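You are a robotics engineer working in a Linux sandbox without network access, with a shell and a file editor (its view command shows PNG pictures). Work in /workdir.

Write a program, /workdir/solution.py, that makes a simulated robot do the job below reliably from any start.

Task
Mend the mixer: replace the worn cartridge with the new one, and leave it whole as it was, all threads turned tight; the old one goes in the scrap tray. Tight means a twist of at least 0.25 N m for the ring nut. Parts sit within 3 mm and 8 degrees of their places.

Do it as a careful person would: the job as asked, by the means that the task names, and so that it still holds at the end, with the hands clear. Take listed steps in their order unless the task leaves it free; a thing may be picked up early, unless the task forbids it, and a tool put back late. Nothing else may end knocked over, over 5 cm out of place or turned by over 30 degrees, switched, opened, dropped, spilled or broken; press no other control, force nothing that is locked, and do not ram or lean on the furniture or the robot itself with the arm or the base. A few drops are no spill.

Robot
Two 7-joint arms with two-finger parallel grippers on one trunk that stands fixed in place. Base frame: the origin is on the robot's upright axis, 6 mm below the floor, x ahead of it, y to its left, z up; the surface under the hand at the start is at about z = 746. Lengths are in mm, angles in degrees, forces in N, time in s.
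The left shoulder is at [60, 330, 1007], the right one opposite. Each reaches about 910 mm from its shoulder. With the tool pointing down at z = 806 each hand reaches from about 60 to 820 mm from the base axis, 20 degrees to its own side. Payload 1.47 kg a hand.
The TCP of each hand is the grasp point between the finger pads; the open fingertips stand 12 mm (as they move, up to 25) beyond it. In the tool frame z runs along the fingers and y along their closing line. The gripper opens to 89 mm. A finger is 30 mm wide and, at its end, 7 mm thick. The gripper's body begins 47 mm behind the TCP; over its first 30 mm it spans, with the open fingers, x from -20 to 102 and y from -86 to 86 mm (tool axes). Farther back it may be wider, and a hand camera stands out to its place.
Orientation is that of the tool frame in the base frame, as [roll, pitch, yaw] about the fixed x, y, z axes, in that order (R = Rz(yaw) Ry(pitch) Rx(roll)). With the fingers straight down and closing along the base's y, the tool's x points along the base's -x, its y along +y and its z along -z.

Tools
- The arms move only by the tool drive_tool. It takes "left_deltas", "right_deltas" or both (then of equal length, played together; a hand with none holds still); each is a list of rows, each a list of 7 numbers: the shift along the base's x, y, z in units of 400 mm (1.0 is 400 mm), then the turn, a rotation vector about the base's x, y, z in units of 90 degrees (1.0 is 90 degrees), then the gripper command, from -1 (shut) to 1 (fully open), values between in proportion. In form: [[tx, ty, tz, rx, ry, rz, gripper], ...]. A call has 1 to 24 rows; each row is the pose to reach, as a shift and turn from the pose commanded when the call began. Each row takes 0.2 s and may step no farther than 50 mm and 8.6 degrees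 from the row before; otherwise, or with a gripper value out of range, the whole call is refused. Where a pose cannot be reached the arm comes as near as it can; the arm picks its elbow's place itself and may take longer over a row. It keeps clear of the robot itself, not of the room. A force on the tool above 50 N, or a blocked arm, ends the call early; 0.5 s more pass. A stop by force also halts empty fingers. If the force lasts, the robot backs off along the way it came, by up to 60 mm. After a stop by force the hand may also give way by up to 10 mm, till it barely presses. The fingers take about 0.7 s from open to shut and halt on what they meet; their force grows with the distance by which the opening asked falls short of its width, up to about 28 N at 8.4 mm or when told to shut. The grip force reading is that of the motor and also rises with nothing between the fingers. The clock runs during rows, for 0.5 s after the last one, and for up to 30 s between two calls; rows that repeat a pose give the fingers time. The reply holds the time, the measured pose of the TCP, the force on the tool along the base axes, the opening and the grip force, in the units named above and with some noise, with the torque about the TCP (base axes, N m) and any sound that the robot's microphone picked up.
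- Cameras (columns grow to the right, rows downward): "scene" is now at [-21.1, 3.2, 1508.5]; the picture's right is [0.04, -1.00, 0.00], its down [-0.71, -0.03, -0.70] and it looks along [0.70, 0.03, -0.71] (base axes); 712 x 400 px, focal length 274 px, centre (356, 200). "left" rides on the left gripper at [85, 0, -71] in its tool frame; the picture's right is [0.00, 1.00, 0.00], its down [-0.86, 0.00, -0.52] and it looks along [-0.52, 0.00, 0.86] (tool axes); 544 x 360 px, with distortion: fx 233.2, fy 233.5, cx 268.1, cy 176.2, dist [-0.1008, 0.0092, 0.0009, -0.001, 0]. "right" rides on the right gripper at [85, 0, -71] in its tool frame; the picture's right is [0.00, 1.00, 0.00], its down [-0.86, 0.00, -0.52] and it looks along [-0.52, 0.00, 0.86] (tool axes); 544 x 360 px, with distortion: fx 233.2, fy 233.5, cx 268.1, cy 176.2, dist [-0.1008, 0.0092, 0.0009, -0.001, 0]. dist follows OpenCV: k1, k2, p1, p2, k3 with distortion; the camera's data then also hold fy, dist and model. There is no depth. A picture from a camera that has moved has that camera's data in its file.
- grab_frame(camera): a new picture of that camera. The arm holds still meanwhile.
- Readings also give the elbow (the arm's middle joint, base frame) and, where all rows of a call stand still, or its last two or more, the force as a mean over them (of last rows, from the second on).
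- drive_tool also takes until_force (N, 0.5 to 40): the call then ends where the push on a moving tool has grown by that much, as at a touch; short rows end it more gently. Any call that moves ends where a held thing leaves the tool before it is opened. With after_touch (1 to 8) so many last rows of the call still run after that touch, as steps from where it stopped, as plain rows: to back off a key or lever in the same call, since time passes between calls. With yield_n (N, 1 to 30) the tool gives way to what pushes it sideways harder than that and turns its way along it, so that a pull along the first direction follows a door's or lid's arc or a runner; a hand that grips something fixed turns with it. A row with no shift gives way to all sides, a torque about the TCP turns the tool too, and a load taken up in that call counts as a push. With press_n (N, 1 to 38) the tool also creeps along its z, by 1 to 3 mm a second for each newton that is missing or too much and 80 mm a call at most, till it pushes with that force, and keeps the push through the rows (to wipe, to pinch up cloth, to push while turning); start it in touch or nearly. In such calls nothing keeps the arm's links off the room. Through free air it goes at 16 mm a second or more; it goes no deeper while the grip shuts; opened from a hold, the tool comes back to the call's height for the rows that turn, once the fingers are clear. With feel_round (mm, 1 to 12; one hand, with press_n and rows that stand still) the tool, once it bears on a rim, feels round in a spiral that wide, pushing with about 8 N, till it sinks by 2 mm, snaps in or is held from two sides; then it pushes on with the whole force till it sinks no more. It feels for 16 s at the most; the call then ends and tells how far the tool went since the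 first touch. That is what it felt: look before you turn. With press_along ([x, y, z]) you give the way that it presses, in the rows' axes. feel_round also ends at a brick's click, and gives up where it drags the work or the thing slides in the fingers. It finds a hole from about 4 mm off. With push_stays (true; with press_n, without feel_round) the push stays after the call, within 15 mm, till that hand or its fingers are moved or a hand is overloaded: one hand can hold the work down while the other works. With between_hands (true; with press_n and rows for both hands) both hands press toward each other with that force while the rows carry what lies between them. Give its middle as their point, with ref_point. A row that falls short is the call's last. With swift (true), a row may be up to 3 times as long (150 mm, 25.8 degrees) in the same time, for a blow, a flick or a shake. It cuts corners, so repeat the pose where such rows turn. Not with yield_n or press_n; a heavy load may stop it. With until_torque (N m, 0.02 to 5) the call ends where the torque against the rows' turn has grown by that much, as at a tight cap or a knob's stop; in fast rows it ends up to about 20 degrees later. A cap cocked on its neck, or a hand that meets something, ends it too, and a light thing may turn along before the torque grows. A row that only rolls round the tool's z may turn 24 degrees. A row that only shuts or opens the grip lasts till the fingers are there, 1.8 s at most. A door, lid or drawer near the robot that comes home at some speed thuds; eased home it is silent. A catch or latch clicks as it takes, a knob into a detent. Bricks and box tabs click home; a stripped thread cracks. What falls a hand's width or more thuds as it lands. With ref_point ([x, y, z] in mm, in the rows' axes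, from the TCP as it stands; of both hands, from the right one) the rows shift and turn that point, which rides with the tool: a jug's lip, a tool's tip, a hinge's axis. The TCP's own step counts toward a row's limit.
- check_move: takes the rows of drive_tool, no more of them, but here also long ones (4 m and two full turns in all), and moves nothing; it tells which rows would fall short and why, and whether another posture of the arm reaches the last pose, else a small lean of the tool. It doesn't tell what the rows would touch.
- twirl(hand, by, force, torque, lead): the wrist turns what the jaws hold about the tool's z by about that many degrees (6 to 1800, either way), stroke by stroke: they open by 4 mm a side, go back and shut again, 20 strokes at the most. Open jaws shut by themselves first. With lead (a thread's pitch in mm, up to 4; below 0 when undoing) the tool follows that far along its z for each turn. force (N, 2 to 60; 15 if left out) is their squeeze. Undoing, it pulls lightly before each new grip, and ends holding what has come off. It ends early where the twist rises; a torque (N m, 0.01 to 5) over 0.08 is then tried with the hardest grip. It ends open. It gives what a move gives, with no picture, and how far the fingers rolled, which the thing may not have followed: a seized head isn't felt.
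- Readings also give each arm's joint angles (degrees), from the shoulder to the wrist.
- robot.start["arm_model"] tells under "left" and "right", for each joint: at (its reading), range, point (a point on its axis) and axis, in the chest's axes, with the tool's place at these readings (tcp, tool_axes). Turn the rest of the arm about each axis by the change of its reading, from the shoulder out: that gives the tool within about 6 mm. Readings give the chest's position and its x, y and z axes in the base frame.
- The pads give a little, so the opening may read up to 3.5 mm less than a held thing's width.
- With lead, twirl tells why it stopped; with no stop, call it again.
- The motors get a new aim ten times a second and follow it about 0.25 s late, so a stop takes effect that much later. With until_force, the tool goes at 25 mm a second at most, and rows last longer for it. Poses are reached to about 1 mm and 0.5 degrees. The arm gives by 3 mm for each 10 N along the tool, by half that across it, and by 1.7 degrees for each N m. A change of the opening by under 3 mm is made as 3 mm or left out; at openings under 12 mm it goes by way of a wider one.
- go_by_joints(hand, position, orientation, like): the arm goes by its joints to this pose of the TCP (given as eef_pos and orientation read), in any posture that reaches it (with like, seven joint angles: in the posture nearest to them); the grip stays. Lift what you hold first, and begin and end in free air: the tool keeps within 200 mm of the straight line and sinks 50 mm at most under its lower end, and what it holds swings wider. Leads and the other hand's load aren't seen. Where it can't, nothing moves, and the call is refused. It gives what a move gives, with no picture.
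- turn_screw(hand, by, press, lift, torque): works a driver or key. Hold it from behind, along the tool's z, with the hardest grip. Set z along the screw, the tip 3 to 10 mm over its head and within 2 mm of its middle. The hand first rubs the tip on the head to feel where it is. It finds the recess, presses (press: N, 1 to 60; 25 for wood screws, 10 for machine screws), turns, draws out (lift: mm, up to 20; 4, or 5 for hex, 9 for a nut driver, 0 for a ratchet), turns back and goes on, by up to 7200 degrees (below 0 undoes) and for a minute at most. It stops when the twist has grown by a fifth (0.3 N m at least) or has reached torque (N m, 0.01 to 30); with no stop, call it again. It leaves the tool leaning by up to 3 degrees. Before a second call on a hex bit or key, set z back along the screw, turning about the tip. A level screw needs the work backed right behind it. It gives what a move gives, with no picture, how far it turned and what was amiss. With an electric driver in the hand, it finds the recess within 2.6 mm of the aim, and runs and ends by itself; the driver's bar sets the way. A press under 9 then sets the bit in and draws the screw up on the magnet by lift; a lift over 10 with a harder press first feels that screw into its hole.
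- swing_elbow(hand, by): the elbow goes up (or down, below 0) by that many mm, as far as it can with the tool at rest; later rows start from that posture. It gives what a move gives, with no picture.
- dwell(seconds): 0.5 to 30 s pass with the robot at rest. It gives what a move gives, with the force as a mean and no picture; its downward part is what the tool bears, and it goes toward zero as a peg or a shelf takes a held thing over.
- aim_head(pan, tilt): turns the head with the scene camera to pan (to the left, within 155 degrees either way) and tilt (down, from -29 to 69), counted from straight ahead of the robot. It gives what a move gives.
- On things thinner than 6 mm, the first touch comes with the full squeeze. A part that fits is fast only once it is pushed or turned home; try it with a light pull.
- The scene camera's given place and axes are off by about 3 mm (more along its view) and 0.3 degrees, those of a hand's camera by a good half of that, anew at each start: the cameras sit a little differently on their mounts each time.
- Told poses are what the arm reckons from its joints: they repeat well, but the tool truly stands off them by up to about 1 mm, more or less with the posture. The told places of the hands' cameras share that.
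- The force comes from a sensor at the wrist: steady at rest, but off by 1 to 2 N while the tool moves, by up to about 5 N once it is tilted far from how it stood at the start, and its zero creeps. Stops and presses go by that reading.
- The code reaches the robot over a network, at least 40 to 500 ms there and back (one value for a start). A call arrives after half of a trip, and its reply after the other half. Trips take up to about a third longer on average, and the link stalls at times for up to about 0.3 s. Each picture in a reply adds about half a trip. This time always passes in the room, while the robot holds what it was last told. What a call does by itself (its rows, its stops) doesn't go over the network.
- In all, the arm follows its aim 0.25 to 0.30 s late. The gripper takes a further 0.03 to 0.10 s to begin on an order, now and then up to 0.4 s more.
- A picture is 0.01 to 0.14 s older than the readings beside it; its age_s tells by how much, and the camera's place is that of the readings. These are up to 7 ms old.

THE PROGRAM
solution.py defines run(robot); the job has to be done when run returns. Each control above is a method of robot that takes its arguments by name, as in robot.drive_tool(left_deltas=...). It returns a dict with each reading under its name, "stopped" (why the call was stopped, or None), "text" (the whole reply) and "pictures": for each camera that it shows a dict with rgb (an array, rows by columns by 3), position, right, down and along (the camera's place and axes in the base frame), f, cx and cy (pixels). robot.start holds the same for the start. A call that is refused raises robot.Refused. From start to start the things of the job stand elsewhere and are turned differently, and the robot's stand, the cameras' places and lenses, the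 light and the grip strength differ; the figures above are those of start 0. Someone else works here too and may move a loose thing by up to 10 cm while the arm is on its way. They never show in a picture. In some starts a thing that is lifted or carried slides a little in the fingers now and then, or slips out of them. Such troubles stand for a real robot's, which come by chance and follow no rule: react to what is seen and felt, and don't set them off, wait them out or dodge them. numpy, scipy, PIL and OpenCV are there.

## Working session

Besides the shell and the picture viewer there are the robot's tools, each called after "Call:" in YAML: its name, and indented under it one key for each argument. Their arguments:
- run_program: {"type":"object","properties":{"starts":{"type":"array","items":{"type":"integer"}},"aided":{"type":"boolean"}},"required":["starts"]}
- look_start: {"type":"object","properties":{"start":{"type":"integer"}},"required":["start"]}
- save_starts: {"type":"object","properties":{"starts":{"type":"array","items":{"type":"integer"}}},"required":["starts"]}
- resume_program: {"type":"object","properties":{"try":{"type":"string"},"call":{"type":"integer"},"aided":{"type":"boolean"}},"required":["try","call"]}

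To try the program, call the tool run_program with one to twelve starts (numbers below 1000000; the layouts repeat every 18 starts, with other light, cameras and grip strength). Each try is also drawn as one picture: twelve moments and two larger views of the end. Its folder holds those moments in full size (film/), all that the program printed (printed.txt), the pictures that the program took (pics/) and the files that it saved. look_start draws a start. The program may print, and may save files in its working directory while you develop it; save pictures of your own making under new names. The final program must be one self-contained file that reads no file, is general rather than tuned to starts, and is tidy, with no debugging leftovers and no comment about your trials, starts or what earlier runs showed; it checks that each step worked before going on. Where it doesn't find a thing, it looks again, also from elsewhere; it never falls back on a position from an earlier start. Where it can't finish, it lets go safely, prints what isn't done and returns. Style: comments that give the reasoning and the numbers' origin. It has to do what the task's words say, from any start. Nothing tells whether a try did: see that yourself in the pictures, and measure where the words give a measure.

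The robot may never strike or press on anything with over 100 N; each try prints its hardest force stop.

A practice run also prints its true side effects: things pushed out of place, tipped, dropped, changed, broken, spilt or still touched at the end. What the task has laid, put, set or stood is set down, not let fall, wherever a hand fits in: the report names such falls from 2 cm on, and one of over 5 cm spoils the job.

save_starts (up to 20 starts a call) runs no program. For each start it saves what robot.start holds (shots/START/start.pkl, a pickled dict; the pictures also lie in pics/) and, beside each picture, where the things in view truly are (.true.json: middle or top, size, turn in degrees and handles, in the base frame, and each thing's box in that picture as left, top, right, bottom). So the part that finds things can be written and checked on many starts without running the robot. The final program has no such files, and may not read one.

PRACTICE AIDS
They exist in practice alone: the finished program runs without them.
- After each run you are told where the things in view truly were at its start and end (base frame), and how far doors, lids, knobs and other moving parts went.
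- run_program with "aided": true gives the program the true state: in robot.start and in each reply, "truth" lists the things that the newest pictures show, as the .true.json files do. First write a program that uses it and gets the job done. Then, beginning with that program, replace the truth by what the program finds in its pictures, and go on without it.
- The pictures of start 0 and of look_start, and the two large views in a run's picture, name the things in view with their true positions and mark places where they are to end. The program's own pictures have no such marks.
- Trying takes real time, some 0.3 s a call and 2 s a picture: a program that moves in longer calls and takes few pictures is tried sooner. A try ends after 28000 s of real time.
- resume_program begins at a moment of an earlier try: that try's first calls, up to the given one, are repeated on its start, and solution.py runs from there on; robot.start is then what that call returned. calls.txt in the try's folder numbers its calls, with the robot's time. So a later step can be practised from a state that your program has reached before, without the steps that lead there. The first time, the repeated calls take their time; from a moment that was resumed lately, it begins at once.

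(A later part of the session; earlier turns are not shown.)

```bash
cd /workdir; cat src/00_geometry.py src/20_view.py
```

```text
"""Replaces the worn cartridge of a mixer tap.

Lever, dome, stop ring and ring nut come off and are parked on the table, the worn cartridge goes into the scrap
tray, the new one into the tap, and the four parts go back. Every thing is found by laying its outline over the hand
cameras' pictures: on the table before it is gripped, in the fingers before it is put anywhere, and once more after
it is let go. A part that has fallen or been moved is looked for, stood up if need be, and taken again.

Lengths are in mm, angles in degrees, forces in N; poses are 4 x 4 matrices.
"""
import collections
import contextlib
import itertools
import math
from functools import cache, cached_property

import cv2
import numpy as np
from numpy.linalg import inv, norm
from scipy.linalg import expm
from scipy.spatial.transform import Rotation

X, Y, UP = np.eye(3)
SIDES = (-1, 1)


class Trouble(Exception):
    """A step failed and the program knows no way on."""


class Lost(Exception):
    """The carried part has left the fingers."""


# ------------------------------------------------------------------------------------------------------------ geometry

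def wrap(angle):
    return (angle + 180.0) % 360.0 - 180.0


def bearing(vector):
    return math.degrees(math.atan2(vector[1], vector[0]))


def at(xy, z):
    return np.array([xy[0], xy[1], z], float)


def frame(place=(0, 0, 0), axes=np.eye(3)):
    pose = np.eye(4)
    pose[:3, :3], pose[:3, 3] = axes, place
    return pose


def turn(rotvec, about=(0, 0, 0)):
    axes = Rotation.from_rotvec(rotvec, degrees=True).as_matrix()
    return frame(about - axes @ about, axes)


def rotvec_of(pose):
    return Rotation.from_matrix(pose[:3, :3]).as_rotvec(degrees=True)


def swing_between(start, end):
    """The least turn that takes one direction into another."""
    return Rotation.align_vectors([end], [start])[0].as_rotvec(degrees=True)


def place_of(pose):
    return pose[:3, 3].copy()


def heading_of(pose):
    return bearing(pose[:3, 0])


def tilt_of(pose):
    """0 for a part that stands upright, 180 for a tool that points straight down."""
    return math.degrees(math.acos(np.clip(pose[2, 2], -1, 1)))


def raised(pose, by):
    return frame(by * UP) @ pose


def moved(pose, points):
    return np.asarray(points, float) @ pose[:3, :3].T + pose[:3, 3]


def apart(a, b):
    """Level distance between two poses."""
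    return norm(a[:2, 3] - b[:2, 3])


def alike(a, b, mm, degrees):
    return apart(a, b) < mm and norm(rotvec_of(a @ inv(b))) < degrees


def standing(place, heading=0.0):
    return frame(place) @ turn(heading * UP)


def tool_pose(place, heading, lean=0.0):
    """Fingers down with the camera's side toward `heading`; `lean` tips the camera's side up."""
    return standing(place, heading) @ turn(-lean * Y) @ turn(180 * X)


def plumb(tool):
    """The same tool pose, swung till the fingers point straight down."""
    return turn(swing_between(tool[:3, 2], -UP), place_of(tool)) @ tool


# The ways in which a fit may change a pose, each scaled to how far off the pose is likely to be.

def slide(by):
    return frame(by) - np.eye(4)


def swing(rotvec, about):
    cross = np.cross(np.eye(3), np.radians(rotvec))
    return frame(-cross @ about, np.eye(3) + cross) - np.eye(4)


def grow(share, about):
    return frame(-share * about, (1 + share) * np.eye(3)) - np.eye(4)


# ------------------------------------------------------------------------------------------------------------ pictures

def tip_reach(opening):
    """How far the fingertips stand beyond the TCP. They swing on 55 mm links, which gives the told 12 to 25 mm."""
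    return math.sqrt(55.0 ** 2 - ((opening - 18.0) / 2) ** 2) - 30.1


def disc(across):
    return cv2.getStructuringElement(cv2.MORPH_ELLIPSE, (across, across))


def camera_pose(picture):
    return frame(picture['position'], np.column_stack([picture[axis] for axis in ('right', 'down', 'along')]))


class View:
    """A hand camera's picture, with the tool's pose, the camera's place on the tool and the fingers' opening.
    Light, colour cast and grain differ between pictures, so hues and edges are judged against the picture itself."""

    def __init__(self, picture, tool, mount, opening):
        self.rgb, self.tool, self.opening = picture['rgb'], tool, opening
        self.camera = tool @ mount
        self.eye = place_of(self.camera)
        self.focal = np.array([picture['f'], picture.get('fy', picture['f'])])
        self.centre = np.array([picture['cx'], picture['cy']])
        self.dist = picture.get('dist', np.zeros(5))
        self.rows, self.columns = self.rgb.shape[:2]

    def project(self, points):
        """OpenCV's lens model, capped well outside the picture, where its polynomial would fold back."""
        local = moved(inv(self.camera), points)
        x, y = np.moveaxis(local[..., :2] / np.maximum(local[..., 2:], 1.0), -1, 0)
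        k1, k2, p1, p2, k3 = self.dist
        r2 = np.minimum(x * x + y * y, 4.0)
        radial = 1 + r2 * (k1 + r2 * (k2 + r2 * k3)) + 2 * (p1 * y + p2 * x)
        return np.stack([x * radial + p2 * r2, y * radial + p1 * r2], -1) * self.focal + self.centre

    def index(self, points):
        """Row and column at which points show; what falls outside the picture lands on its border."""
        pixels = np.rint(np.clip(self.project(points), 0, [self.columns - 1, self.rows - 1])).astype(int)
        return pixels[..., 1], pixels[..., 0]

    @cached_property
    def cover(self):
        """0 where the room shows, 1 on the fingers and their links (their corners in the tool's axes, with 1 to 3 mm
        to spare), 2 on the border and on the gripper's body, which fills the lowest 36 rows."""
        cover = np.zeros((self.rows, self.columns), np.uint8)
        half, tip = self.opening / 2, tip_reach(self.opening)
        corners = [(17, half + 10, tip + 1), (17, half - 2, tip + 1), (-16, half - 2, tip), (-16, half - 2, -70),
                   (0, 64 + half / 2, -70), (16, 64 + half / 2, -55), (16, half + 22, tip - 44)]
        for side in SIDES:
            cv2.fillPoly(cover, [np.int32(self.project(moved(self.tool, np.multiply(corners, [1, side, 1]))))], 1)
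        cover[-36:] = cover[:3] = cover[:, :3] = cover[:, -3:] = 2
        return cover

    def shows(self, points):
        """Which points the gripper leaves in sight. The camera sits midway: no finger hides what is between them."""
        between = np.abs(moved(inv(self.tool), points)[..., 1]) < self.opening / 2 - 0.5
        return self.cover[self.index(points)] <= between

    @cached_property
    def hues(self):
        """Log red/green and log blue/green, less the camera's colour cast as the grey gripper body shows it."""
        tones = np.log(cv2.GaussianBlur(self.rgb.astype(np.float32), (0, 0), 1.0) + 4)
        hues = tones[..., ::2] - tones[..., 1:2]
        middle = self.columns // 2
        return hues - np.median(hues[-6:, middle - 60:middle + 60], axis=(0, 1))

    @cached_property
    def slopes(self):
        """The colour gradient's products xx, xy, yy, in units of the picture's grain (most of it is bare table)."""
        smooth = cv2.GaussianBlur(self.rgb.astype(np.float32), (0, 0), 0.8)
        light = cv2.GaussianBlur(smooth, (0, 0), 6) + 25                   # so that edges in the shade count too
        dx, dy = (cv2.Scharr(smooth, cv2.CV_32F, *order) / light for order in ((1, 0), (0, 1)))
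        slopes = np.dstack([(dx * dx).sum(2), (dx * dy).sum(2), (dy * dy).sum(2)])
        return slopes / max(np.percentile(slopes[::3, ::3, 0] + slopes[::3, ::3, 2], 40), 0.02)

    @cached_property
    def bare(self):
        """Where the bare table shows: the largest patch that has the commonest hue and no edges (slopes under about
        three times the grain). Glare may wash out half of that hue."""
        calm = (cv2.GaussianBlur(self.slopes[..., 0] + self.slopes[..., 2], (0, 0), 1.2) < 8) & (self.cover == 0)
        wood = np.median(self.hues[calm], axis=0)
        wooden = norm(cv2.GaussianBlur(self.hues, (0, 0), 1.5) - wood, axis=2) < 0.12 + 0.55 * norm(wood)
        patches = cv2.morphologyEx(np.uint8(calm & wooden), cv2.MORPH_OPEN, np.ones((5, 5)))
        labels = cv2.connectedComponents(patches, connectivity=4)[1]
        return labels == 1 + np.argmax(np.bincount(labels.ravel(), minlength=2)[1:])

    def steepness(self, pixels, normals):
        """How strong an edge runs across each normal, for a row of pixels per normal."""
        xx, xy, yy = np.moveaxis(cv2.remap(self.slopes, np.float32(pixels), None, cv2.INTER_CUBIC), -1, 0)
        nx, ny = normals[:, :1], normals[:, 1:]
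        across = xx * nx * nx + 2 * xy * nx * ny + yy * ny * ny
        return np.sqrt(np.maximum(across - 2 * (xx + yy - across), 0))

    @cached_property
    def edge_maps(self):
        """For each of 12 directions, near 1 within a pixel or two of a thin edge that runs that way (give or take
        20 degrees). An edge counts from 2 to 3.5 times the grain on, and in full at 6 times."""
        xx, xy, yy = np.moveaxis(self.slopes, -1, 0)
        angle, size = np.arctan2(2 * xy, xx - yy) / 2, np.sqrt(np.hypot(2 * xy, xx - yy))
        dx, dy = np.int16(20 * size * np.cos(angle)), np.int16(20 * size * np.sin(angle))
        worth = (cv2.Canny(dx, dy, 20 * 2, 20 * 3.5, L2gradient=True) > 0) * np.minimum(size / 6, 1)
        maps = [worth * np.clip(4 * np.cos(2 * (angle - k * math.pi / 12)) - 2.6, 0, 1) for k in range(12)]
        return np.array([cv2.GaussianBlur(cv2.dilate(m, np.ones((3, 3))), (0, 0), 0.8) for m in maps], np.float16)


REACHES = (4, 3, 2, 2, 1.5)        # how many pixels to either side a fit looks for an edge, round by round


class Shape:
    """A thing's form about the middle of its foot: a turned profile (radius, height; from the foot outward, up and
    inward again), blocks along its x (from x, to x, half width, bottom, top, rise toward the far end) and lines."""

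    SPACING = 2.5                                    # between the outline's points: 2 to 6 pixels
    RAY = np.cumsum(np.linspace(0.8, 4.5, 45))       # steps along a line of sight, out to the tap's size

    def __init__(self, profile=(), blocks=(), lines=(), scale=1.0):
        self.profile = scale * np.array(profile, float).reshape(-1, 2)
        self.blocks = scale * np.array(blocks, float).reshape(-1, 6)
        lines = list(scale * np.array(lines, float))
        for x0, x1, half, z0, z1, rise in self.blocks:
            corners = np.array([(x, y, z + up) for x, up in ((x0, 0), (x1, rise))
                                for y in (-half, half) for z in (z0, z1)])
            lines += [corners[[k, k + bit]] for k in range(8) for bit in (1, 2, 4) if not k & bit]
        self.creases = [self.line(*ends) for ends in lines]
        self.bends = []                                                    # gentle ones, which show only as contour
        for before, corner, after in zip(np.roll(self.profile, 1, 0), self.profile, np.roll(self.profile, -1, 0)):
            if abs(wrap(bearing(after - corner) - bearing(corner - before))) < 40:
                self.bends.append((self.rim(*corner), corner - before, after - corner))
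            elif corner[0] > 0:
                self.creases.append(self.rim(*corner))
        self.points = np.vstack(self.creases + [rim for rim, _, _ in self.bends])[:, :3]
        self.section = np.zeros((800, 400), np.uint8)                      # the profile's area, 5 cells to the mm
        if len(self.profile):
            cv2.fillPoly(self.section, [np.int32(np.rint(5 * self.profile + [0, 1]))], 1)
            self.section = cv2.erode(self.section, np.ones((5, 5)))        # lest a wall hide its own contour

    def line(self, start, end):
        """Points along a line, each followed by its tangent."""
        count = max(1, round(norm(end - start) / self.SPACING))
        shares = (np.arange(count)[:, None] + 0.5) / count
        return np.hstack([start + shares * (end - start), np.tile((end - start) / norm(end - start), (count, 1))])

    def rim(self, radius, height):
        """Points round a circle, each followed by its tangent."""
        angles = np.linspace(0, 2 * math.pi, 4 * math.ceil(math.pi / 2 * radius / self.SPACING), endpoint=False)
        cos, sin = np.cos(angles), np.sin(angles)
        return np.column_stack([radius * cos, radius * sin, 0 * cos + height, -sin, cos, 0 * cos])

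    def contains(self, points):
        x, y, z = np.moveaxis(points, -1, 0)
        row, column = np.clip(5 * z + 1.5, 0, 799), np.clip(5 * np.hypot(x, y) + 0.5, 0, 399)
        inside = self.section[row.astype(int), column.astype(int)] > 0
        for x0, x1, half, z0, z1, rise in self.blocks:
            level = z - rise * (x - x0) / (x1 - x0)
            inside |= np.min([x - x0, x1 - x, half - np.abs(y), level - z0, z1 - level], axis=0) > 0.15
        return inside

    def outline(self, pose, view):
        """The creases and the round walls' contours that the view can see: points and their normals in the picture."""
        eye = moved(inv(pose), view.eye)
        pieces = list(self.creases)
        for rim, *walls in self.bends:                                     # a contour where just one wall faces the eye
            sight = eye - rim[:, :3]
            outward = (sight[:, :2] * rim[:, :2]).sum(1) / norm(rim[0, :2])
            faces = [dz * outward > dr * sight[:, 2] for dr, dz in walls]
            pieces.append(rim[faces[0] != faces[1]])
        for (r0, z0), (r1, z1) in zip(self.profile, self.profile[1:]):     # the two lines where the sight grazes a wall
            cos = (r0 + (r1 - r0) * (eye[2] - z0) / (z1 - z0)) / max(norm(eye[:2]), 1e-6) if z1 > z0 else math.inf
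            if abs(cos) < 1:
                for angle in math.atan2(eye[1], eye[0]) + math.acos(cos) * np.array(SIDES):
                    way = np.array([math.cos(angle), math.sin(angle)])
                    pieces.append(self.line(at(r0 * way, z0), at(r1 * way, z1)))
        points, tangents = np.hsplit(np.vstack(pieces), 2)
        sights = (eye - points) / norm(eye - points, axis=1, keepdims=True)
        hidden = self.contains(points[:, None] + self.RAY[:, None] * sights[:, None]).any(1)
        seen = ~hidden & view.shows(moved(pose, points))
        points, ahead = moved(pose, points[seen]), moved(pose, points[seen] + tangents[seen])
        along = view.project(ahead) - view.project(points)
        return points, along[:, ::-1] * [1, -1] / (norm(along, axis=1, keepdims=True) + 1e-9)

    def scores(self, pose, views, shifts):
        """For each shift of the pose, the outline's points on the pictures' edges, less the 30 % that clutter gives."""
        scores = np.zeros(len(shifts))
        for view in views:
            points, normals = self.outline(pose, view)
            ways = np.rint(np.arctan2(normals[:, 1], normals[:, 0]) * 12 / math.pi).astype(int) % 12
            scores += view.edge_maps[(ways, *view.index(points + shifts[:, None]))].sum(1, float) - 0.3 * len(points)
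        return scores

    def score(self, pose, views):
        """Unlike a match, this doesn't grow when a pose hides a faint piece of the outline behind a finger."""
        return self.scores(pose, views, np.zeros((1, 3)))[0]

    def misfits(self, pose, view, freedoms, reach):
        """A row for each point of the outline: how many pixels off the best edge within reach is, how sure that edge
        is (0 to 1), and by how many pixels each freedom moves the point toward it."""
        points, normals = self.outline(pose, view)
        if not len(points):
            return np.zeros((0, 2 + len(freedoms)))
        offsets, pixels = np.arange(-reach, reach + 0.01, 0.125), view.project(points)
        steep = view.steepness(pixels[:, None] + offsets[:, None] * normals[:, None], normals)
        peaks = (steep[:, 1:-1] >= steep[:, :-2]) & (steep[:, 1:-1] > steep[:, 2:])
        worth = peaks * np.maximum(steep[:, 1:-1] - 1.5, 0)
        best = np.argmax(np.sqrt(worth) * np.exp(-(offsets[1:-1] / reach) ** 2), axis=1)
        nudged = np.array([view.project(points + 0.01 * moved(way, points)) for way in freedoms])
        return np.column_stack([offsets[1:-1][best], np.minimum(worth[np.arange(len(best)), best] / 3, 1),
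                                100 * ((nudged - pixels) * normals).sum(2).T])

    def fit(self, pose, views, freedoms, reaches=REACHES):
        """Draws the outline onto the nearest edges, by least squares in which far edges count for little.
        Gives the pose and its match: the share of the outline that has an edge within a pixel."""
        freedoms, amounts, start = np.array(freedoms), np.zeros(len(freedoms)), pose
        for reach in reaches:
            rows = np.vstack([self.misfits(pose, view, freedoms, reach) for view in views])
            gaps, weights, rates = rows[:, 0], rows[:, 1], rows[:, 2:]
            step = np.zeros(len(freedoms))
            for _ in range(5):
                trust = weights / (1 + ((gaps - rates @ step) / (0.3 * reach)) ** 2)
                step = np.linalg.solve(rates.T * trust @ rates + np.eye(len(step)), rates.T @ (trust * gaps) - amounts)
            amounts += step
            pose = expm(np.tensordot(amounts, freedoms, 1)) @ start
        return pose, float((weights * (np.abs(gaps - rates @ step) < 1)).sum() / (len(gaps) + 5))


# The contour of the fully open fingers (30 mm wide, 7 mm thick, 89 mm apart) as their camera sees it, in tool axes.
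FINGERS = Shape(lines=[np.multiply(ends, [1, side, 1]) for side in SIDES for ends in (
    ((11, 44.4, 10.4), (-11, 44.4, 10.4)), ((-14.1, 44.4, 5), (-14.1, 44.4, -28)),
    ((15, 46.5, 10.5), (15, 51, 10.5)), ((15, 52, 8), (15, 52, -3)))])


def true_mount(view):
    """The camera sits some mm off its told place on the tool, and the parts have about 1 mm of play.
    The open fingers in its picture show where it is. None if they don't match well."""
    view.cover = np.zeros_like(view.cover)
    seen, match = FINGERS.fit(view.tool, [view], [slide(6 * axis) for axis in (X, Y, UP)], (12, 9, 6, 4, 3, 2, 2))
    return inv(seen) @ view.camera if match > 0.7 else None
```

```bash
cd /workdir; cat src/30_things.py src/40_hand.py
```

```text
# -------------------------------------------------------------------------------------------------------------- things

# Hues as the lowest and the highest (log red/green, log blue/green). They are wide, since the outline decides.
SLATE = (-1, 0.08), (-0.02, 1)
BLUE = (-3, 0.25), (-0.05, 3)
YELLOW = (-0.2, -4), (0.6, -0.5)
BRASS = (-0.1, -4), (0.7, -0.3)
RED = (0.35, -1.2), (3, 0.9)
BROWN = (0, -0.9), (0.7, -0.03)
CHROME = (-0.3, -0.1), (0.1, 0.35)

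# Matches that make a thing beyond doubt, found anywhere, confirmed where it is expected, and worth a second look.
# Bare wood gives about 0.1; chrome mirrors the table, so that half of its contour may not show.
SURE, FOUND, CONFIRMED, LIKELY = 0.6, 0.5, 0.4, 0.3

# The forms, as measured in close pictures and between the fingers, for a lever hub of 40 mm. All parts of the tap
# scale together, so their size is found once, on the whole tap. Spout, handle and lug point along x.
TAP = dict(
    profile=[(0, 3.7), (26, 3.7), (25.6, 40), (24.7, 79.3), (19, 79.3), (19, 95), (0, 95)],
    blocks=[(-53.1, 53.1, 67.3, 0, 3.7, 0), (24, 114, 12.3, 43, 50.2, 11)])
WHOLE_TAP = dict(
    profile=TAP['profile'][:4] + [(24.7, 102), (23.8, 107), (21, 111), (20, 114.5), (20, 131), (17.4, 138.3),
                                  (6.6, 138.3), (6.6, 138.4), (0, 138.4)],
    blocks=TAP['blocks'] + [(19, 76.7, 9.2, 130.5, 133.5, 7.6)])
LEVER = dict(
    profile=[(0, 0.1), (6.3, 0.1), (6.3, 0), (19.5, 0), (20.1, 17.3), (17.4, 23.8), (6.6, 23.8), (6.6, 23.9),
             (0, 23.9)],
    blocks=[(19, 76.4, 9.3, 16, 18.6, 8)])
DOME = dict(
    profile=[(22.7, 0), (25, 0), (25, 23), (24.3, 27), (20.8, 31), (16, 34.3), (12.2, 34.5), (13.5, 30), (21, 19)])
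RING = dict(profile=[(12.5, 0), (16, 0), (16, 7.8), (12.5, 7.8)])
NUT = dict(profile=[(19, 0), (22.3, 0), (22.3, 14.5), (12, 14.5), (12, 12.6), (19, 12.6)])
CARTRIDGE = dict(
    profile=[(0, 0), (16.4, 0), (16.4, 8.3), (16.5, 8.3), (16.5, 35.1), (11.3, 35.1), (11.3, 51.6), (0, 51.6)],
    blocks=[(-4.1, 4.1, 4.1, 51.6, 69.7, 0), (16, 19.2, 2.6, 22.2, 34.2, 0)])
# Of the tray only the rim is drawn, outside and inside, without its rounded corners.
TRAY_RIM, TRAY_FLOOR = 27, 3.5
TRAY = dict(lines=[((side * x, -38, TRAY_RIM), (side * x, 38, TRAY_RIM)) for side in SIDES for x in (62.5, 59)]
            + [((-52, side * y, TRAY_RIM), (52, side * y, TRAY_RIM)) for side in SIDES for y in (48, 44.5)])


class Thing:
    """Something known by its outline and by the hue of a circle (radius, height) on it.
    headings: those that a search has to try, as far as its symmetry leaves them different."""

    def __init__(self, name, form, hues, circle, headings, scale=1.0):
        self.name, self.hues, self.headings = name, hues, headings
        self.shape = Shape(**form, scale=scale)
        self.circle = self.shape.rim(*np.multiply(circle, scale))[:, :3]
        self.pose, self.strayed = None, False

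    def coloured(self, view):
        return cv2.inRange(view.hues, *np.float32(self.hues)) > 0

    def heights(self, pose=None):
        return moved(self.pose if pose is None else pose, self.shape.points)[:, 2]

    def rests(self):
        """The ways it can stand upright, about the origin."""
        heading = 0 if self.pose is None else heading_of(self.pose)
        return [turn((heading + more) * UP) for more in self.headings]

    def fit(self, pose, views, more=(), reaches=REACHES):
        """Slides and turns it on the table (and in `more` ways). Gives the pose and its match, which counts in full
        only if some view shows the right hue on 30 % of the circle."""
        freedoms = [slide(5 * X), slide(5 * Y), *more]
        if len(self.headings) > 1 or 45 < tilt_of(pose) < 135:
            freedoms.append(swing(8 * UP, place_of(pose)))
        pose, match = self.shape.fit(pose, views, freedoms, reaches)
        share = max(self.coloured(view)[view.index(moved(pose, self.circle))].mean() for view in views)
        return pose, match * min(1.0, 0.4 + 2 * share)

    def likely_places(self, views, places):
        """Those at which no view shows bare table and some view shows its hue. Even a ring on edge fills a seventh of
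        the square round it."""
        def filled(view, where):
            span = int(2.5 * radius * view.focal[0] / max(view.eye[2] - places[0, 2] - height, 80))
            return cv2.blur(np.float32(where), (span, span))[view.index(places + height * UP)] > 1 / 7

        radius, _, height = self.circle[0]
        hued = [filled(view, self.coloured(view) & ~view.bare & (view.cover == 0)) & view.shows(places + height * UP)
                for view in views]
        return places[np.any(hued, axis=0) & np.all([filled(view, ~view.bare) for view in views], axis=0)]

    def search(self, views, places, rests):
        """The pose that the views bear out best among these places and ways of resting, and its match."""
        places, size = self.likely_places(views, places), 40 + 2 * self.circle[0, 0]
        # The outline changes with the angle of view, so it is drawn anew for each tile of places.
        tiles = np.unique((places - places[:1])[:, :2] // size, axis=0, return_inverse=True)[1].ravel()
        guesses = []
        for tile in set(tiles):
            group = places[tiles == tile]
            middle, showing = group.mean(0), [view for view in views if view.shows(group).any()]
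            for rest in rests:
                scores = self.shape.scores(frame(middle) @ rest, showing, group - middle)
                guesses.append((scores.max(), frame(group[scores.argmax()]) @ rest))
        guesses.sort(key=lambda guess: -guess[0])
        finds = [self.fit(pose, views) for _, pose in guesses[:8]]
        return max(finds, key=lambda find: find[1] * self.shape.score(find[0], views), default=(None, 0.0))

    def guesses(self, views, places):
        """Poses that it may have."""
        pose, match = self.search(views, places, self.rests())
        return [pose] if match > LIKELY else []


class Tray(Thing):
    def __init__(self):
        super().__init__('scrap tray', TRAY, YELLOW, (35, 15), range(0, 180, 6))

    def fit(self, pose, views, more=(), reaches=(6, *REACHES)):
        """Its length and its width may each be some percent off the drawing."""
        stretches = [pose @ np.diag(shares) @ inv(pose) for shares in 0.01 * np.eye(4)[:2]]
        pose, match = super().fit(pose, views, [*more, *stretches], reaches)
        return standing(place_of(pose), heading_of(pose)), match

    def holds(self, part):
        """Whether the part's middle is inside the rim, and no higher than when it stands on the floor."""
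        x, y, z = moved(inv(self.pose) @ part.pose, part.tall / 2 * UP)
        return abs(x) < 55 and abs(y) < 40 and z < TRAY_FLOOR + part.tall / 2 + 6


class Part(Thing):
    """A part of the tap. A grip is the tool's pose in the part's axes.

    fixing: what keeps it on the tap: 'snap', 'thread', 'lug' or 'none'
    seat: its foot's height in the tap
    laid: how far over its seat it may stop when it has slid on freely
    width: across the wall that is gripped
    band: how far over its foot the pads begin, so as to miss what is under it
    lean: how far the tool may lean on it at the tap
    pressed_at: the opening at which the fingertips fit its top
    rolls: the turns about its axis at which it can lie on its side
    """

    def __init__(self, name, form, hues, circle, scale, *, fixing, seat, laid, width, band, lean,
                 headings=(0,), pressed_at=0, rolls=(0,)):
        super().__init__(name, form, hues, circle, headings, scale)
        self.seat, self.laid, self.width, self.band = np.multiply([seat, laid, width, band], scale)
        self.fixing, self.lean, self.pressed_at, self.rolls = fixing, lean, pressed_at, rolls
        (self.radius, self.crown), self.tall = self.shape.profile.max(0), self.shape.points[:, 2].max()
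        self.span = 2 * self.radius + 12                                   # the opening that clears it by 6 mm a side
        self.lying = frame((self.band, 0, self.radius)) @ turn(-90 * Y)
        self.upturned = raised(turn(180 * X), self.crown)
        self.home = self.grip = None

    def guesses(self, views, places):
        """It may have fallen on another face, or back on the tap. The stop ring's outline is the same either way up,
        and a cartridge doesn't stand on its stem."""
        finds = [self.search(views, places, [turn(heading * UP) @ self.lying @ turn(roll * UP)
                                             for heading in range(0, 360, 9) for roll in self.rolls])]
        if self.fixing in ('snap', 'thread'):
            finds.append(self.search(views, places, [rest @ self.upturned for rest in self.rests()]))
        if self.pose is not None and apart(self.pose, self.home) < 80:
            finds.append(self.search(views, place_of(self.home) + np.outer(np.arange(45), UP), self.rests()))
        return super().guesses(views, places) + [pose for pose, match in finds if match > LIKELY]

    def gap(self, hand):
        """How far over its place in the tap the hand holds it."""
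        return (hand.pose @ inv(self.grip))[2, 3] - self.home[2, 3]

    def grip_from(self, side, lean, band):
        """The grip that has the pads' lowest corner at the height `band`. The more the tool leans, the nearer that
        corner comes to the axis (upright: half a finger's width), so that the pads still cover the wall's middle."""
        tool, sign = tool_pose((0, 0, 0), 0, lean), math.copysign(1, lean)
        corner = moved(tool, (-15 * sign, 0, tip_reach(self.width)))
        out = sign * np.interp(abs(lean), (5, 30, 62, 90), (-15, -min(7, self.tall / 2), -1.5, 12))
        return turn(side * UP) @ frame((out, 0, band) - corner) @ tool

    def fingers(self, grip):
        return moved(grip, gripper_points(round(self.width)))

    def leaves_foot_free(self, grip):
        return self.fingers(grip)[:, 2].min() > self.band - 4

    def clears_ground(self, grip, pose):
        return self.fingers(pose @ grip)[:, 2].min() > self.heights(pose).min() + 0.5

    @cached_property
    def all_grips(self):
        """Grips with a cost: the usual one from the top, one from the foot and one 10 mm up the wall. A part that lies
        is stood up by the leans of 28 and 62 degrees, which add up to a right angle."""
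        kinds = [(0, np.eye(4), self.band), (20, self.upturned, max(self.crown - 11, self.band))]
        if self.tall > 20:
            kinds.append((25, np.eye(4), 10))
        leans = {sign * lean for sign in SIDES for lean in (0, 5, 10, 15, 20, 28, 40, 62, 90)}
        grips = [(cost, end @ self.grip_from(side, lean, band))
                 for cost, end, band in kinds for side in range(0, 360, 10) for lean in leans]
        return [(cost, grip) for cost, grip in grips
                if not gripper_meets(moved(inv(grip), self.shape.points), self.span - 3)]

    def grips(self, from_tap, to_tap):
        """Those that serve at the tap, if it comes from there or goes there. To unscrew, the tool stands upright."""
        if not from_tap and not to_tap:
            return self.all_grips
        lean = 0 if from_tap and self.fixing == 'thread' else self.lean
        return [(cost, grip) for cost, grip in self.all_grips
                if tilt_of(grip) > 179 - lean and self.leaves_foot_free(grip)]

    def second_grips(self, first):
        """Usual, upright grips that leave room for another hand, which holds the part by the grip `first`."""
        fingers = self.fingers(first)
        return [grip for cost, grip in self.all_grips
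                if not cost and tilt_of(grip) > 179 and not gripper_meets(moved(inv(grip), fingers), self.width, 3.5)]

    @cached_property
    def passing_grips(self):
        """Grips from the foot or the side, out of which the other hand can take it by the top."""
        return [(cost, grip) for cost, grip in self.all_grips if tilt_of(grip) < 91 and self.second_grips(grip)]


class StopRing(Part):
    """Only a lead-in at the foot of its bore, 2.1 mm deep, tells its two faces apart."""

    def __init__(self, scale):
        super().__init__('stop ring', RING, RED, (14, 6), scale, fixing='none', seat=99.3, laid=3,
                         width=31.2, band=1.0, lean=5)
        self.bore = self.shape.profile[:, 0].min()

    def read_face(self, view):
        """Sets which face is up from a very close picture; False if that doesn't show the ring. The bore's far wall
        darkens evenly on the way down, but by 40 % at once where a lead-in ends; half of that counts."""
        steps, pose = np.arange(-5, 5, 0.5), standing(at(place_of(self.pose), self.heights().min()))
        shifts = np.array(list(itertools.product(steps, steps, range(-3, 4))))
        shift = shifts[self.shape.scores(pose, [view], shifts).argmax()]
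        pose, match = self.fit(frame(shift) @ pose, [view], [slide(UP)])
        far = bearing(place_of(pose) - view.eye)
        wall = np.array([moved(pose @ turn((far + angle) * UP), self.bore * X) for angle in range(-45, 46)])
        above, below, deeper = (view.rgb[view.index(wall + (self.tall - depth) * UP)].mean() + 1
                                for depth in (1.3, 2.8, 4.3))
        if match > CONFIRMED:
            self.pose = pose @ self.upturned if below / above < 0.8 * deeper / below else pose
        return match > CONFIRMED


class Cartridge(Part):
    """It is held by its neck, and its lug has to enter the slot on the spout's side of the tap."""

    def __init__(self, name, hues, scale):
        super().__init__(name, CARTRIDGE, hues, (12, 30), scale, fixing='lug', seat=59.2, laid=33.5,
                         width=22.9, band=38.3, lean=20, headings=range(0, 90, 15), rolls=(0, 45))

    def fit(self, pose, views, more=(), reaches=REACHES):
        """It may have rolled any way, and the square stem matches at each quarter turn: the lug tells, if it shows."""
        pose, _ = super().fit(pose, views, more, reaches)
        lying = tilt_of(pose) > 45
        spins = [pose @ turn(angle * UP) for angle in range(0, 360, 10 if lying else 90)]
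        scores = np.array([self.shape.score(spun, views) for spun in spins])
        pose = spins[scores.argmax() if scores.max() > scores[0] + 3 else 0]
        roll = [swing(8 * pose[:3, 2], place_of(pose))] if lying else []
        return super().fit(pose, views, [*more, *roll], (3, 2, 1.5))

    def grips(self, from_tap, to_tap):
        """Steep grips go on its body: the neck is shorter than a pad is wide. On its way into the tap the camera has
        to see the lug, which a finger hides from 55 degrees on."""
        grips = [(cost, grip, abs(heading_of(grip)) if to_tap else 0)
                 for cost, grip in super().grips(from_tap, to_tap) if cost or tilt_of(grip) > 145]
        return [(cost + 0.2 * aside, grip) for cost, grip, aside in grips if aside < 55]


def make_parts(scale):
    return (Part('lever', LEVER, CHROME, (12, 22), scale, fixing='snap', seat=114.5, laid=5,
                 width=40.0, band=2.5, lean=15, headings=range(0, 360, 5), rolls=(-98, 98)),
            Part('dome', DOME, CHROME, (18, 31), scale, fixing='snap', seat=79.3, laid=5,
                 width=49.3, band=2.5, lean=15, pressed_at=22),
            StopRing(scale),
            Part('ring nut', NUT, BRASS, (17, 13), scale, fixing='thread', seat=85.0, laid=7.5,
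                 width=44.0, band=1.8, lean=10),
            Cartridge('worn cartridge', BROWN, scale),
            Cartridge('new cartridge', BLUE, scale))


class Table:
    """A map of all that the arms reach in front of the robot: where the table is bare, and how high things stand."""

    CELL, CORNER, CELLS = 3.0, np.array([280.0, -660.0]), (270, 440)

    def __init__(self):
        self.level = 746.0                    # the task's figure, good to about 10 mm till the tap is measured
        self.known = np.zeros(self.CELLS, np.uint8)
        self.things = []

    def places(self, where):
        cells = np.argwhere(where)
        if not len(cells):
            raise Trouble('no free table is to be seen')
        return np.column_stack([self.CORNER + self.CELL * cells, np.full(len(cells), self.level)])

    def index(self, points):
        cells = np.clip(np.rint((points[..., :2] - self.CORNER) / self.CELL).astype(int), 0, np.subtract(self.CELLS, 1))
        return cells[..., 0], cells[..., 1]

    def distance_from(self, where):
        return self.CELL * cv2.distanceTransform(np.uint8(where == 0), cv2.DIST_L2, 5)

    def chart(self, views):
        """A cell is bare if any view shows it so; the others may have had something in the way."""
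        places = self.places(np.ones(self.CELLS))
        bare = np.any([view.bare[view.index(places)] for view in views], axis=0)
        self.known = cv2.morphologyEx(np.uint8(bare.reshape(self.CELLS)), cv2.MORPH_CLOSE, np.ones((5, 5)))

    def top(self, unseen=70):
        """The places where something may stand: known ones, and those up to `unseen` mm from them (a thing hides its
        own place, the tray by half its length)."""
        return self.places(self.distance_from(self.known) < unseen)

    def enter(self, thing):
        """What a found thing and 12 mm of shadow cover is no longer unknown."""
        self.things.append(thing)
        hull = cv2.convexHull(np.int32(np.column_stack(self.index(moved(thing.pose, thing.shape.points))[::-1])))
        self.known |= self.distance_from(cv2.fillConvexPoly(np.zeros_like(self.known), hull, 1)) < 12

    def relief(self, without=()):
        """Heights over the table, a cell too wide and too high. What is unknown is taken to rise away from the robot
        as the instruction card does: at 70 degrees, to 270 mm."""
        heights = np.zeros(self.CELLS, np.float32)
        for row in range(1, self.CELLS[0]):
            heights[row] = np.where(self.known[row], 0, np.minimum(heights[row - 1] + 2.75 * self.CELL, 270))
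        for thing in self.things:
            if thing not in without:
                points, edges = moved(thing.pose, thing.shape.points), np.zeros_like(heights)
                np.maximum.at(edges, self.index(points), points[:, 2] - self.level + self.CELL)
                heights = np.maximum(heights, cv2.morphologyEx(edges, cv2.MORPH_CLOSE, disc(11)))
        return cv2.dilate(heights, disc(3))

    def clearance(self, points, relief):
        return (points[:, 2] - self.level - relief[self.index(points)]).min()


# ---------------------------------------------------------------------------------------------------------------- arms

WIDE = 89.0           # the gripper's full opening
TOUCH = 3.0           # the least push that stands out from the 1 to 2 N by which the reading is off in motion


def gripper_boxes(opening):
    """Half of the tool in its own axes, from its told sizes: two corners and a mesh width for each box."""
    half, tip = opening / 2, tip_reach(opening)
    return [((-15, half, tip - 14), (15, half + 8, tip), 7),               # fingertip
            ((-15, half, tip - 42), (15, half + 12, tip - 14), 8),         # finger
            ((-18, half, tip - 62), (18, half + 24, tip - 42), 10),        # knuckle
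            ((-24, 0, -77), (24, 54 + 0.75 * half, -45), 10),              # body and links
            ((20, 0, -100), (106, 28, -44), 13),                           # camera
            ((-45, 0, -300), (45, 55, -77), 20)]                           # wrist


@cache
def gripper_points(opening):
    points = []
    for low, high, step in gripper_boxes(opening):
        points += itertools.product(*(np.linspace(a, b, math.ceil((b - a) / step) + 1) for a, b in zip(low, high)))
    return np.vstack([points, np.multiply(points, [1, -1, 1])])


def gripper_meets(points, opening, margin=1.0):
    folded = np.column_stack([points[:, 0], np.abs(points[:, 1]), points[:, 2]])
    return any(((folded + margin > low) & (folded - margin < high)).all(1).any()
               for low, high, _ in gripper_boxes(opening))


Wrist = collections.namedtuple('Wrist', 'bend side roll')


class Hand:
    """One arm: its last readings, its reach, its camera and its moves."""

    # From the arm model: the two long links, the angle at which the forearm's axis is cranked off its link, and the
    # way from the wrist sideways and then along the tool to the TCP.
    UPPER_ARM, FOREARM, CRANK, WRIST_SIDE, WRIST_BACK = 297.7, 351.2, 12.7, 76.0, 247.0

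    def __init__(self, robot, side):
        self.robot, self.side, self.sign = robot, side, 1 if side == 'left' else -1
        self.shoulder = np.add(robot.start['arm_model'][side]['point'][0], robot.start['chest position'])
        self.rest = tool_pose((330, 400 * self.sign, 1050), 0)             # before its shoulder, clear of the other arm
        self.opening, self.told = WIDE, ''
        self.load = self.mount = self.rest_joints = None
        self.misses = []                                                   # tool poses that came to nothing
        self.note(robot.start)
        self.idle_force = self.force
        self.told_mount = inv(self.pose) @ camera_pose(robot.start['pictures'][side])

    def note(self, reply):
        """Takes in a reply. Fingers that shut to less than a cartridge's stem (8 mm) have lost their load."""
        def read(name):
            return np.array(reply[f'{self.side}_{name}'], float)

        self.pose = frame(read('eef_pos'), Rotation.from_euler('xyz', read('orientation'), degrees=True).as_matrix())
        self.force, self.width, self.joints = read('wrist_force'), float(read('grip_width')), read('joint angles')
        self.stopped = reply['stopped']
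        self.told += reply['text']
        if self.load and self.width < 5:
            self.load.pose = self.pose @ inv(self.load.grip)
            self.load = None
            raise Lost

    def look(self):
        picture = self.robot.grab_frame(camera=self.side)['pictures'][self.side]
        tool = camera_pose(picture) @ inv(self.told_mount)
        if self.mount is None and self.width > WIDE - 1:
            self.mount = true_mount(View(picture, tool, self.told_mount, self.width))
        return View(picture, tool, self.told_mount if self.mount is None else self.mount, self.width)

    def is_out(self):
        return apart(self.pose, self.rest) > 30

    def points(self, opening=0):
        """The tool, opened at least so far, and what it carries, in the tool's axes."""
        points = gripper_points(round(max(self.width, opening)))
        return np.vstack([points, moved(inv(self.load.grip), self.load.shape.points)]) if self.load else points

    def spare_reach(self, pose):
        """How many mm the arm has left before it is stretched."""
        along = pose[:3, 2]
        flange = place_of(pose) - self.WRIST_BACK * along - self.shoulder
        axial = flange @ along
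        return self.UPPER_ARM + self.FOREARM - math.hypot(axial, norm(flange - axial * along) - self.WRIST_SIDE)

    def within_reach(self, pose):
        """Leans the tool away from the shoulder, degree by degree, till twice the arm model's error of 6 mm is to
        spare: a stretched elbow may snap through and stick."""
        across = np.cross(place_of(pose) - self.shoulder, UP)
        for _ in range(50):
            if self.spare_reach(pose) < 12:
                pose = turn(across / norm(across), place_of(pose)) @ pose
        return pose

    def wrist(self, pose):
        """With the elbow up: how far the wrist is bent and to which side, and the last joint's angle."""
        along = pose[:3, 2]
        flange = wrist = place_of(pose) - self.WRIST_BACK * along - self.shoulder
        for _ in range(3):
            span = np.clip(norm(wrist), self.FOREARM - self.UPPER_ARM + 1, self.FOREARM + self.UPPER_ARM - 1)
            pitch = (math.asin(wrist[2] / norm(wrist)) - math.radians(self.CRANK)
                     - math.acos((span ** 2 + self.FOREARM ** 2 - self.UPPER_ARM ** 2) / (2 * span * self.FOREARM)))
            outward = at(wrist, 0) / norm(wrist[:2])
            forearm = math.cos(pitch) * outward + math.sin(pitch) * UP
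            link = forearm - (forearm @ along) * along
            wrist = flange - self.WRIST_SIDE * link / norm(link)
        down = along @ (math.sin(pitch) * outward - math.cos(pitch) * UP)
        aside = outward[0] * along[1] - outward[1] * along[0]
        return Wrist(math.degrees(math.acos(forearm @ along)), bearing((down, aside)), bearing(link @ pose[:3, :2]))

    def twisted(self):
        """Whether the elbow has snapped through (it is straight at 22 degrees) or the wrist has flipped, so that
        planned poses are out of reach."""
        return self.joints[3] < 24 or abs(self.sign * self.joints[6] - self.wrist(self.pose).roll) > 80

    def line(self, start, end, step):
        """Poses from start to end, at most `step` mm and 7.5 degrees (a row may turn 8.6) apart. They roll the way
        that keeps the last joint inside its range."""
        tilt = swing_between(start[:3, 2], end[:3, 2])
        roll, shift = -heading_of(inv(turn(tilt) @ start) @ end), place_of(end) - place_of(start)
        if abs(roll) > 20:
            sweep = wrap(bearing(place_of(end) - self.shoulder) - bearing(place_of(start) - self.shoulder))
            roll -= 360 * round((self.sign * self.joints[6] + roll - sweep - self.wrist(end).roll) / 360)
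        count = max(1, math.ceil(norm(shift) / step), math.ceil(math.hypot(roll, norm(tilt)) / 7.5))
        return [frame(place_of(start) + share * shift, (turn(share * tilt) @ start @ turn(-share * roll * UP))[:3, :3])
                for share in np.arange(1, count + 1) / count]

    def drive(self, poses, **options):
        """A row for each pose, in drive_tool's units and 24 to a call. False if they were stopped."""
        start = self.pose
        for first in range(0, len(poses), 24):
            chunk = poses[first:first + 24]
            rows = [np.r_[(place_of(pose) - place_of(start)) / 400, rotvec_of(pose @ inv(start)) / 90,
                          2 * self.opening / WIDE - 1].tolist() for pose in chunk]
            self.note(self.robot.drive_tool(**{f'{self.side}_deltas': rows}, **options))
            if self.stopped:
                if self.load and 'left the tool' in str(self.stopped):     # let the fingers show whether it is gone
                    self.open_to(0)
                return False
            start = chunk[-1]
        return True

    def go(self, pose, step=20.0):
        return self.drive(self.line(self.pose, pose, step))

    def open_to(self, opening):
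        self.opening = float(np.clip(opening, 0, WIDE))
        self.drive([self.pose])

    def settle(self, pose, within=0.35):
        """Creeps to a pose; False if something keeps it well off. A move ends up to 1 mm off as the joints stick, so
        small errors are taken up in part only, lest the tool hunt to and fro."""
        for _ in range(5):
            off, askew = place_of(pose) - place_of(self.pose), rotvec_of(pose @ inv(self.pose))
            error = max(norm(off * [1, 1, 0.5]), 0.7 * norm(askew))        # a degree is 0.7 mm at a cartridge's foot
            nudge = frame(0.75 * off) @ turn(0.75 * askew, place_of(self.pose)) @ self.pose
            poses = self.line(self.pose, pose, 5) if error > 2 else [nudge]
            if error < within or not self.drive(poses, until_force=TOUCH + 1):
                break
        return norm(place_of(pose) - place_of(self.pose)) < 2.5

    def sink(self, depth, beyond=0.0):
        """Goes down by `depth`, and slowly by `beyond` more, till something is felt. True if it was."""
        slow = raised(self.pose, -max(depth - 4, 0) if beyond else -depth)
        poses = self.line(self.pose, slow, 4) + self.line(slow, raised(self.pose, -depth - beyond), 1.5)
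        return not self.drive(poses, until_force=TOUCH)

    def strain(self, way, limit, done):
        """Pulls (way 1) or pushes (-1) along the vertical till done(mm gone, load) or the load passes `limit`.
        The arm is a spring: a step of 3 mm adds about 4 N. Under load it also sags sideways, which would jam the part,
        so each step takes out the side force (by the told give of 0.15 mm a newton) and some of the drift."""
        start, shifted, turned = self.pose, np.zeros(3), np.zeros(3)
        for count in range(45):
            force, gone = self.force - self.idle_force, place_of(self.pose) - place_of(start)
            finished = done(way * gone[2], -way * force[2])
            if finished or -way * force[2] > limit or (count and self.stopped):
                break
            shift, tilt = at(0.15 * force - 0.4 * gone, 3 * way), 0.4 * rotvec_of(start @ inv(self.pose))
            shifted, turned = shifted + shift, turned + tilt
            self.go(frame(shift) @ turn(tilt, place_of(self.pose)) @ self.pose, step=1.6)
        if not self.stopped:                                               # take back what the tool hasn't followed
            self.go(frame(gone[2] * UP - shifted) @ turn(-turned, place_of(self.pose)) @ self.pose, step=6)
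        return finished

    def pull_free(self, limit):
        """True once the tool has risen by more than the pads give and nothing holds it back."""
        return self.strain(1, limit, lambda gone, load: gone > 4 and load < 2)

    def twirl(self, **arguments):
        self.told = ''
        self.note(self.robot.twirl(hand=self.side, **arguments))
```

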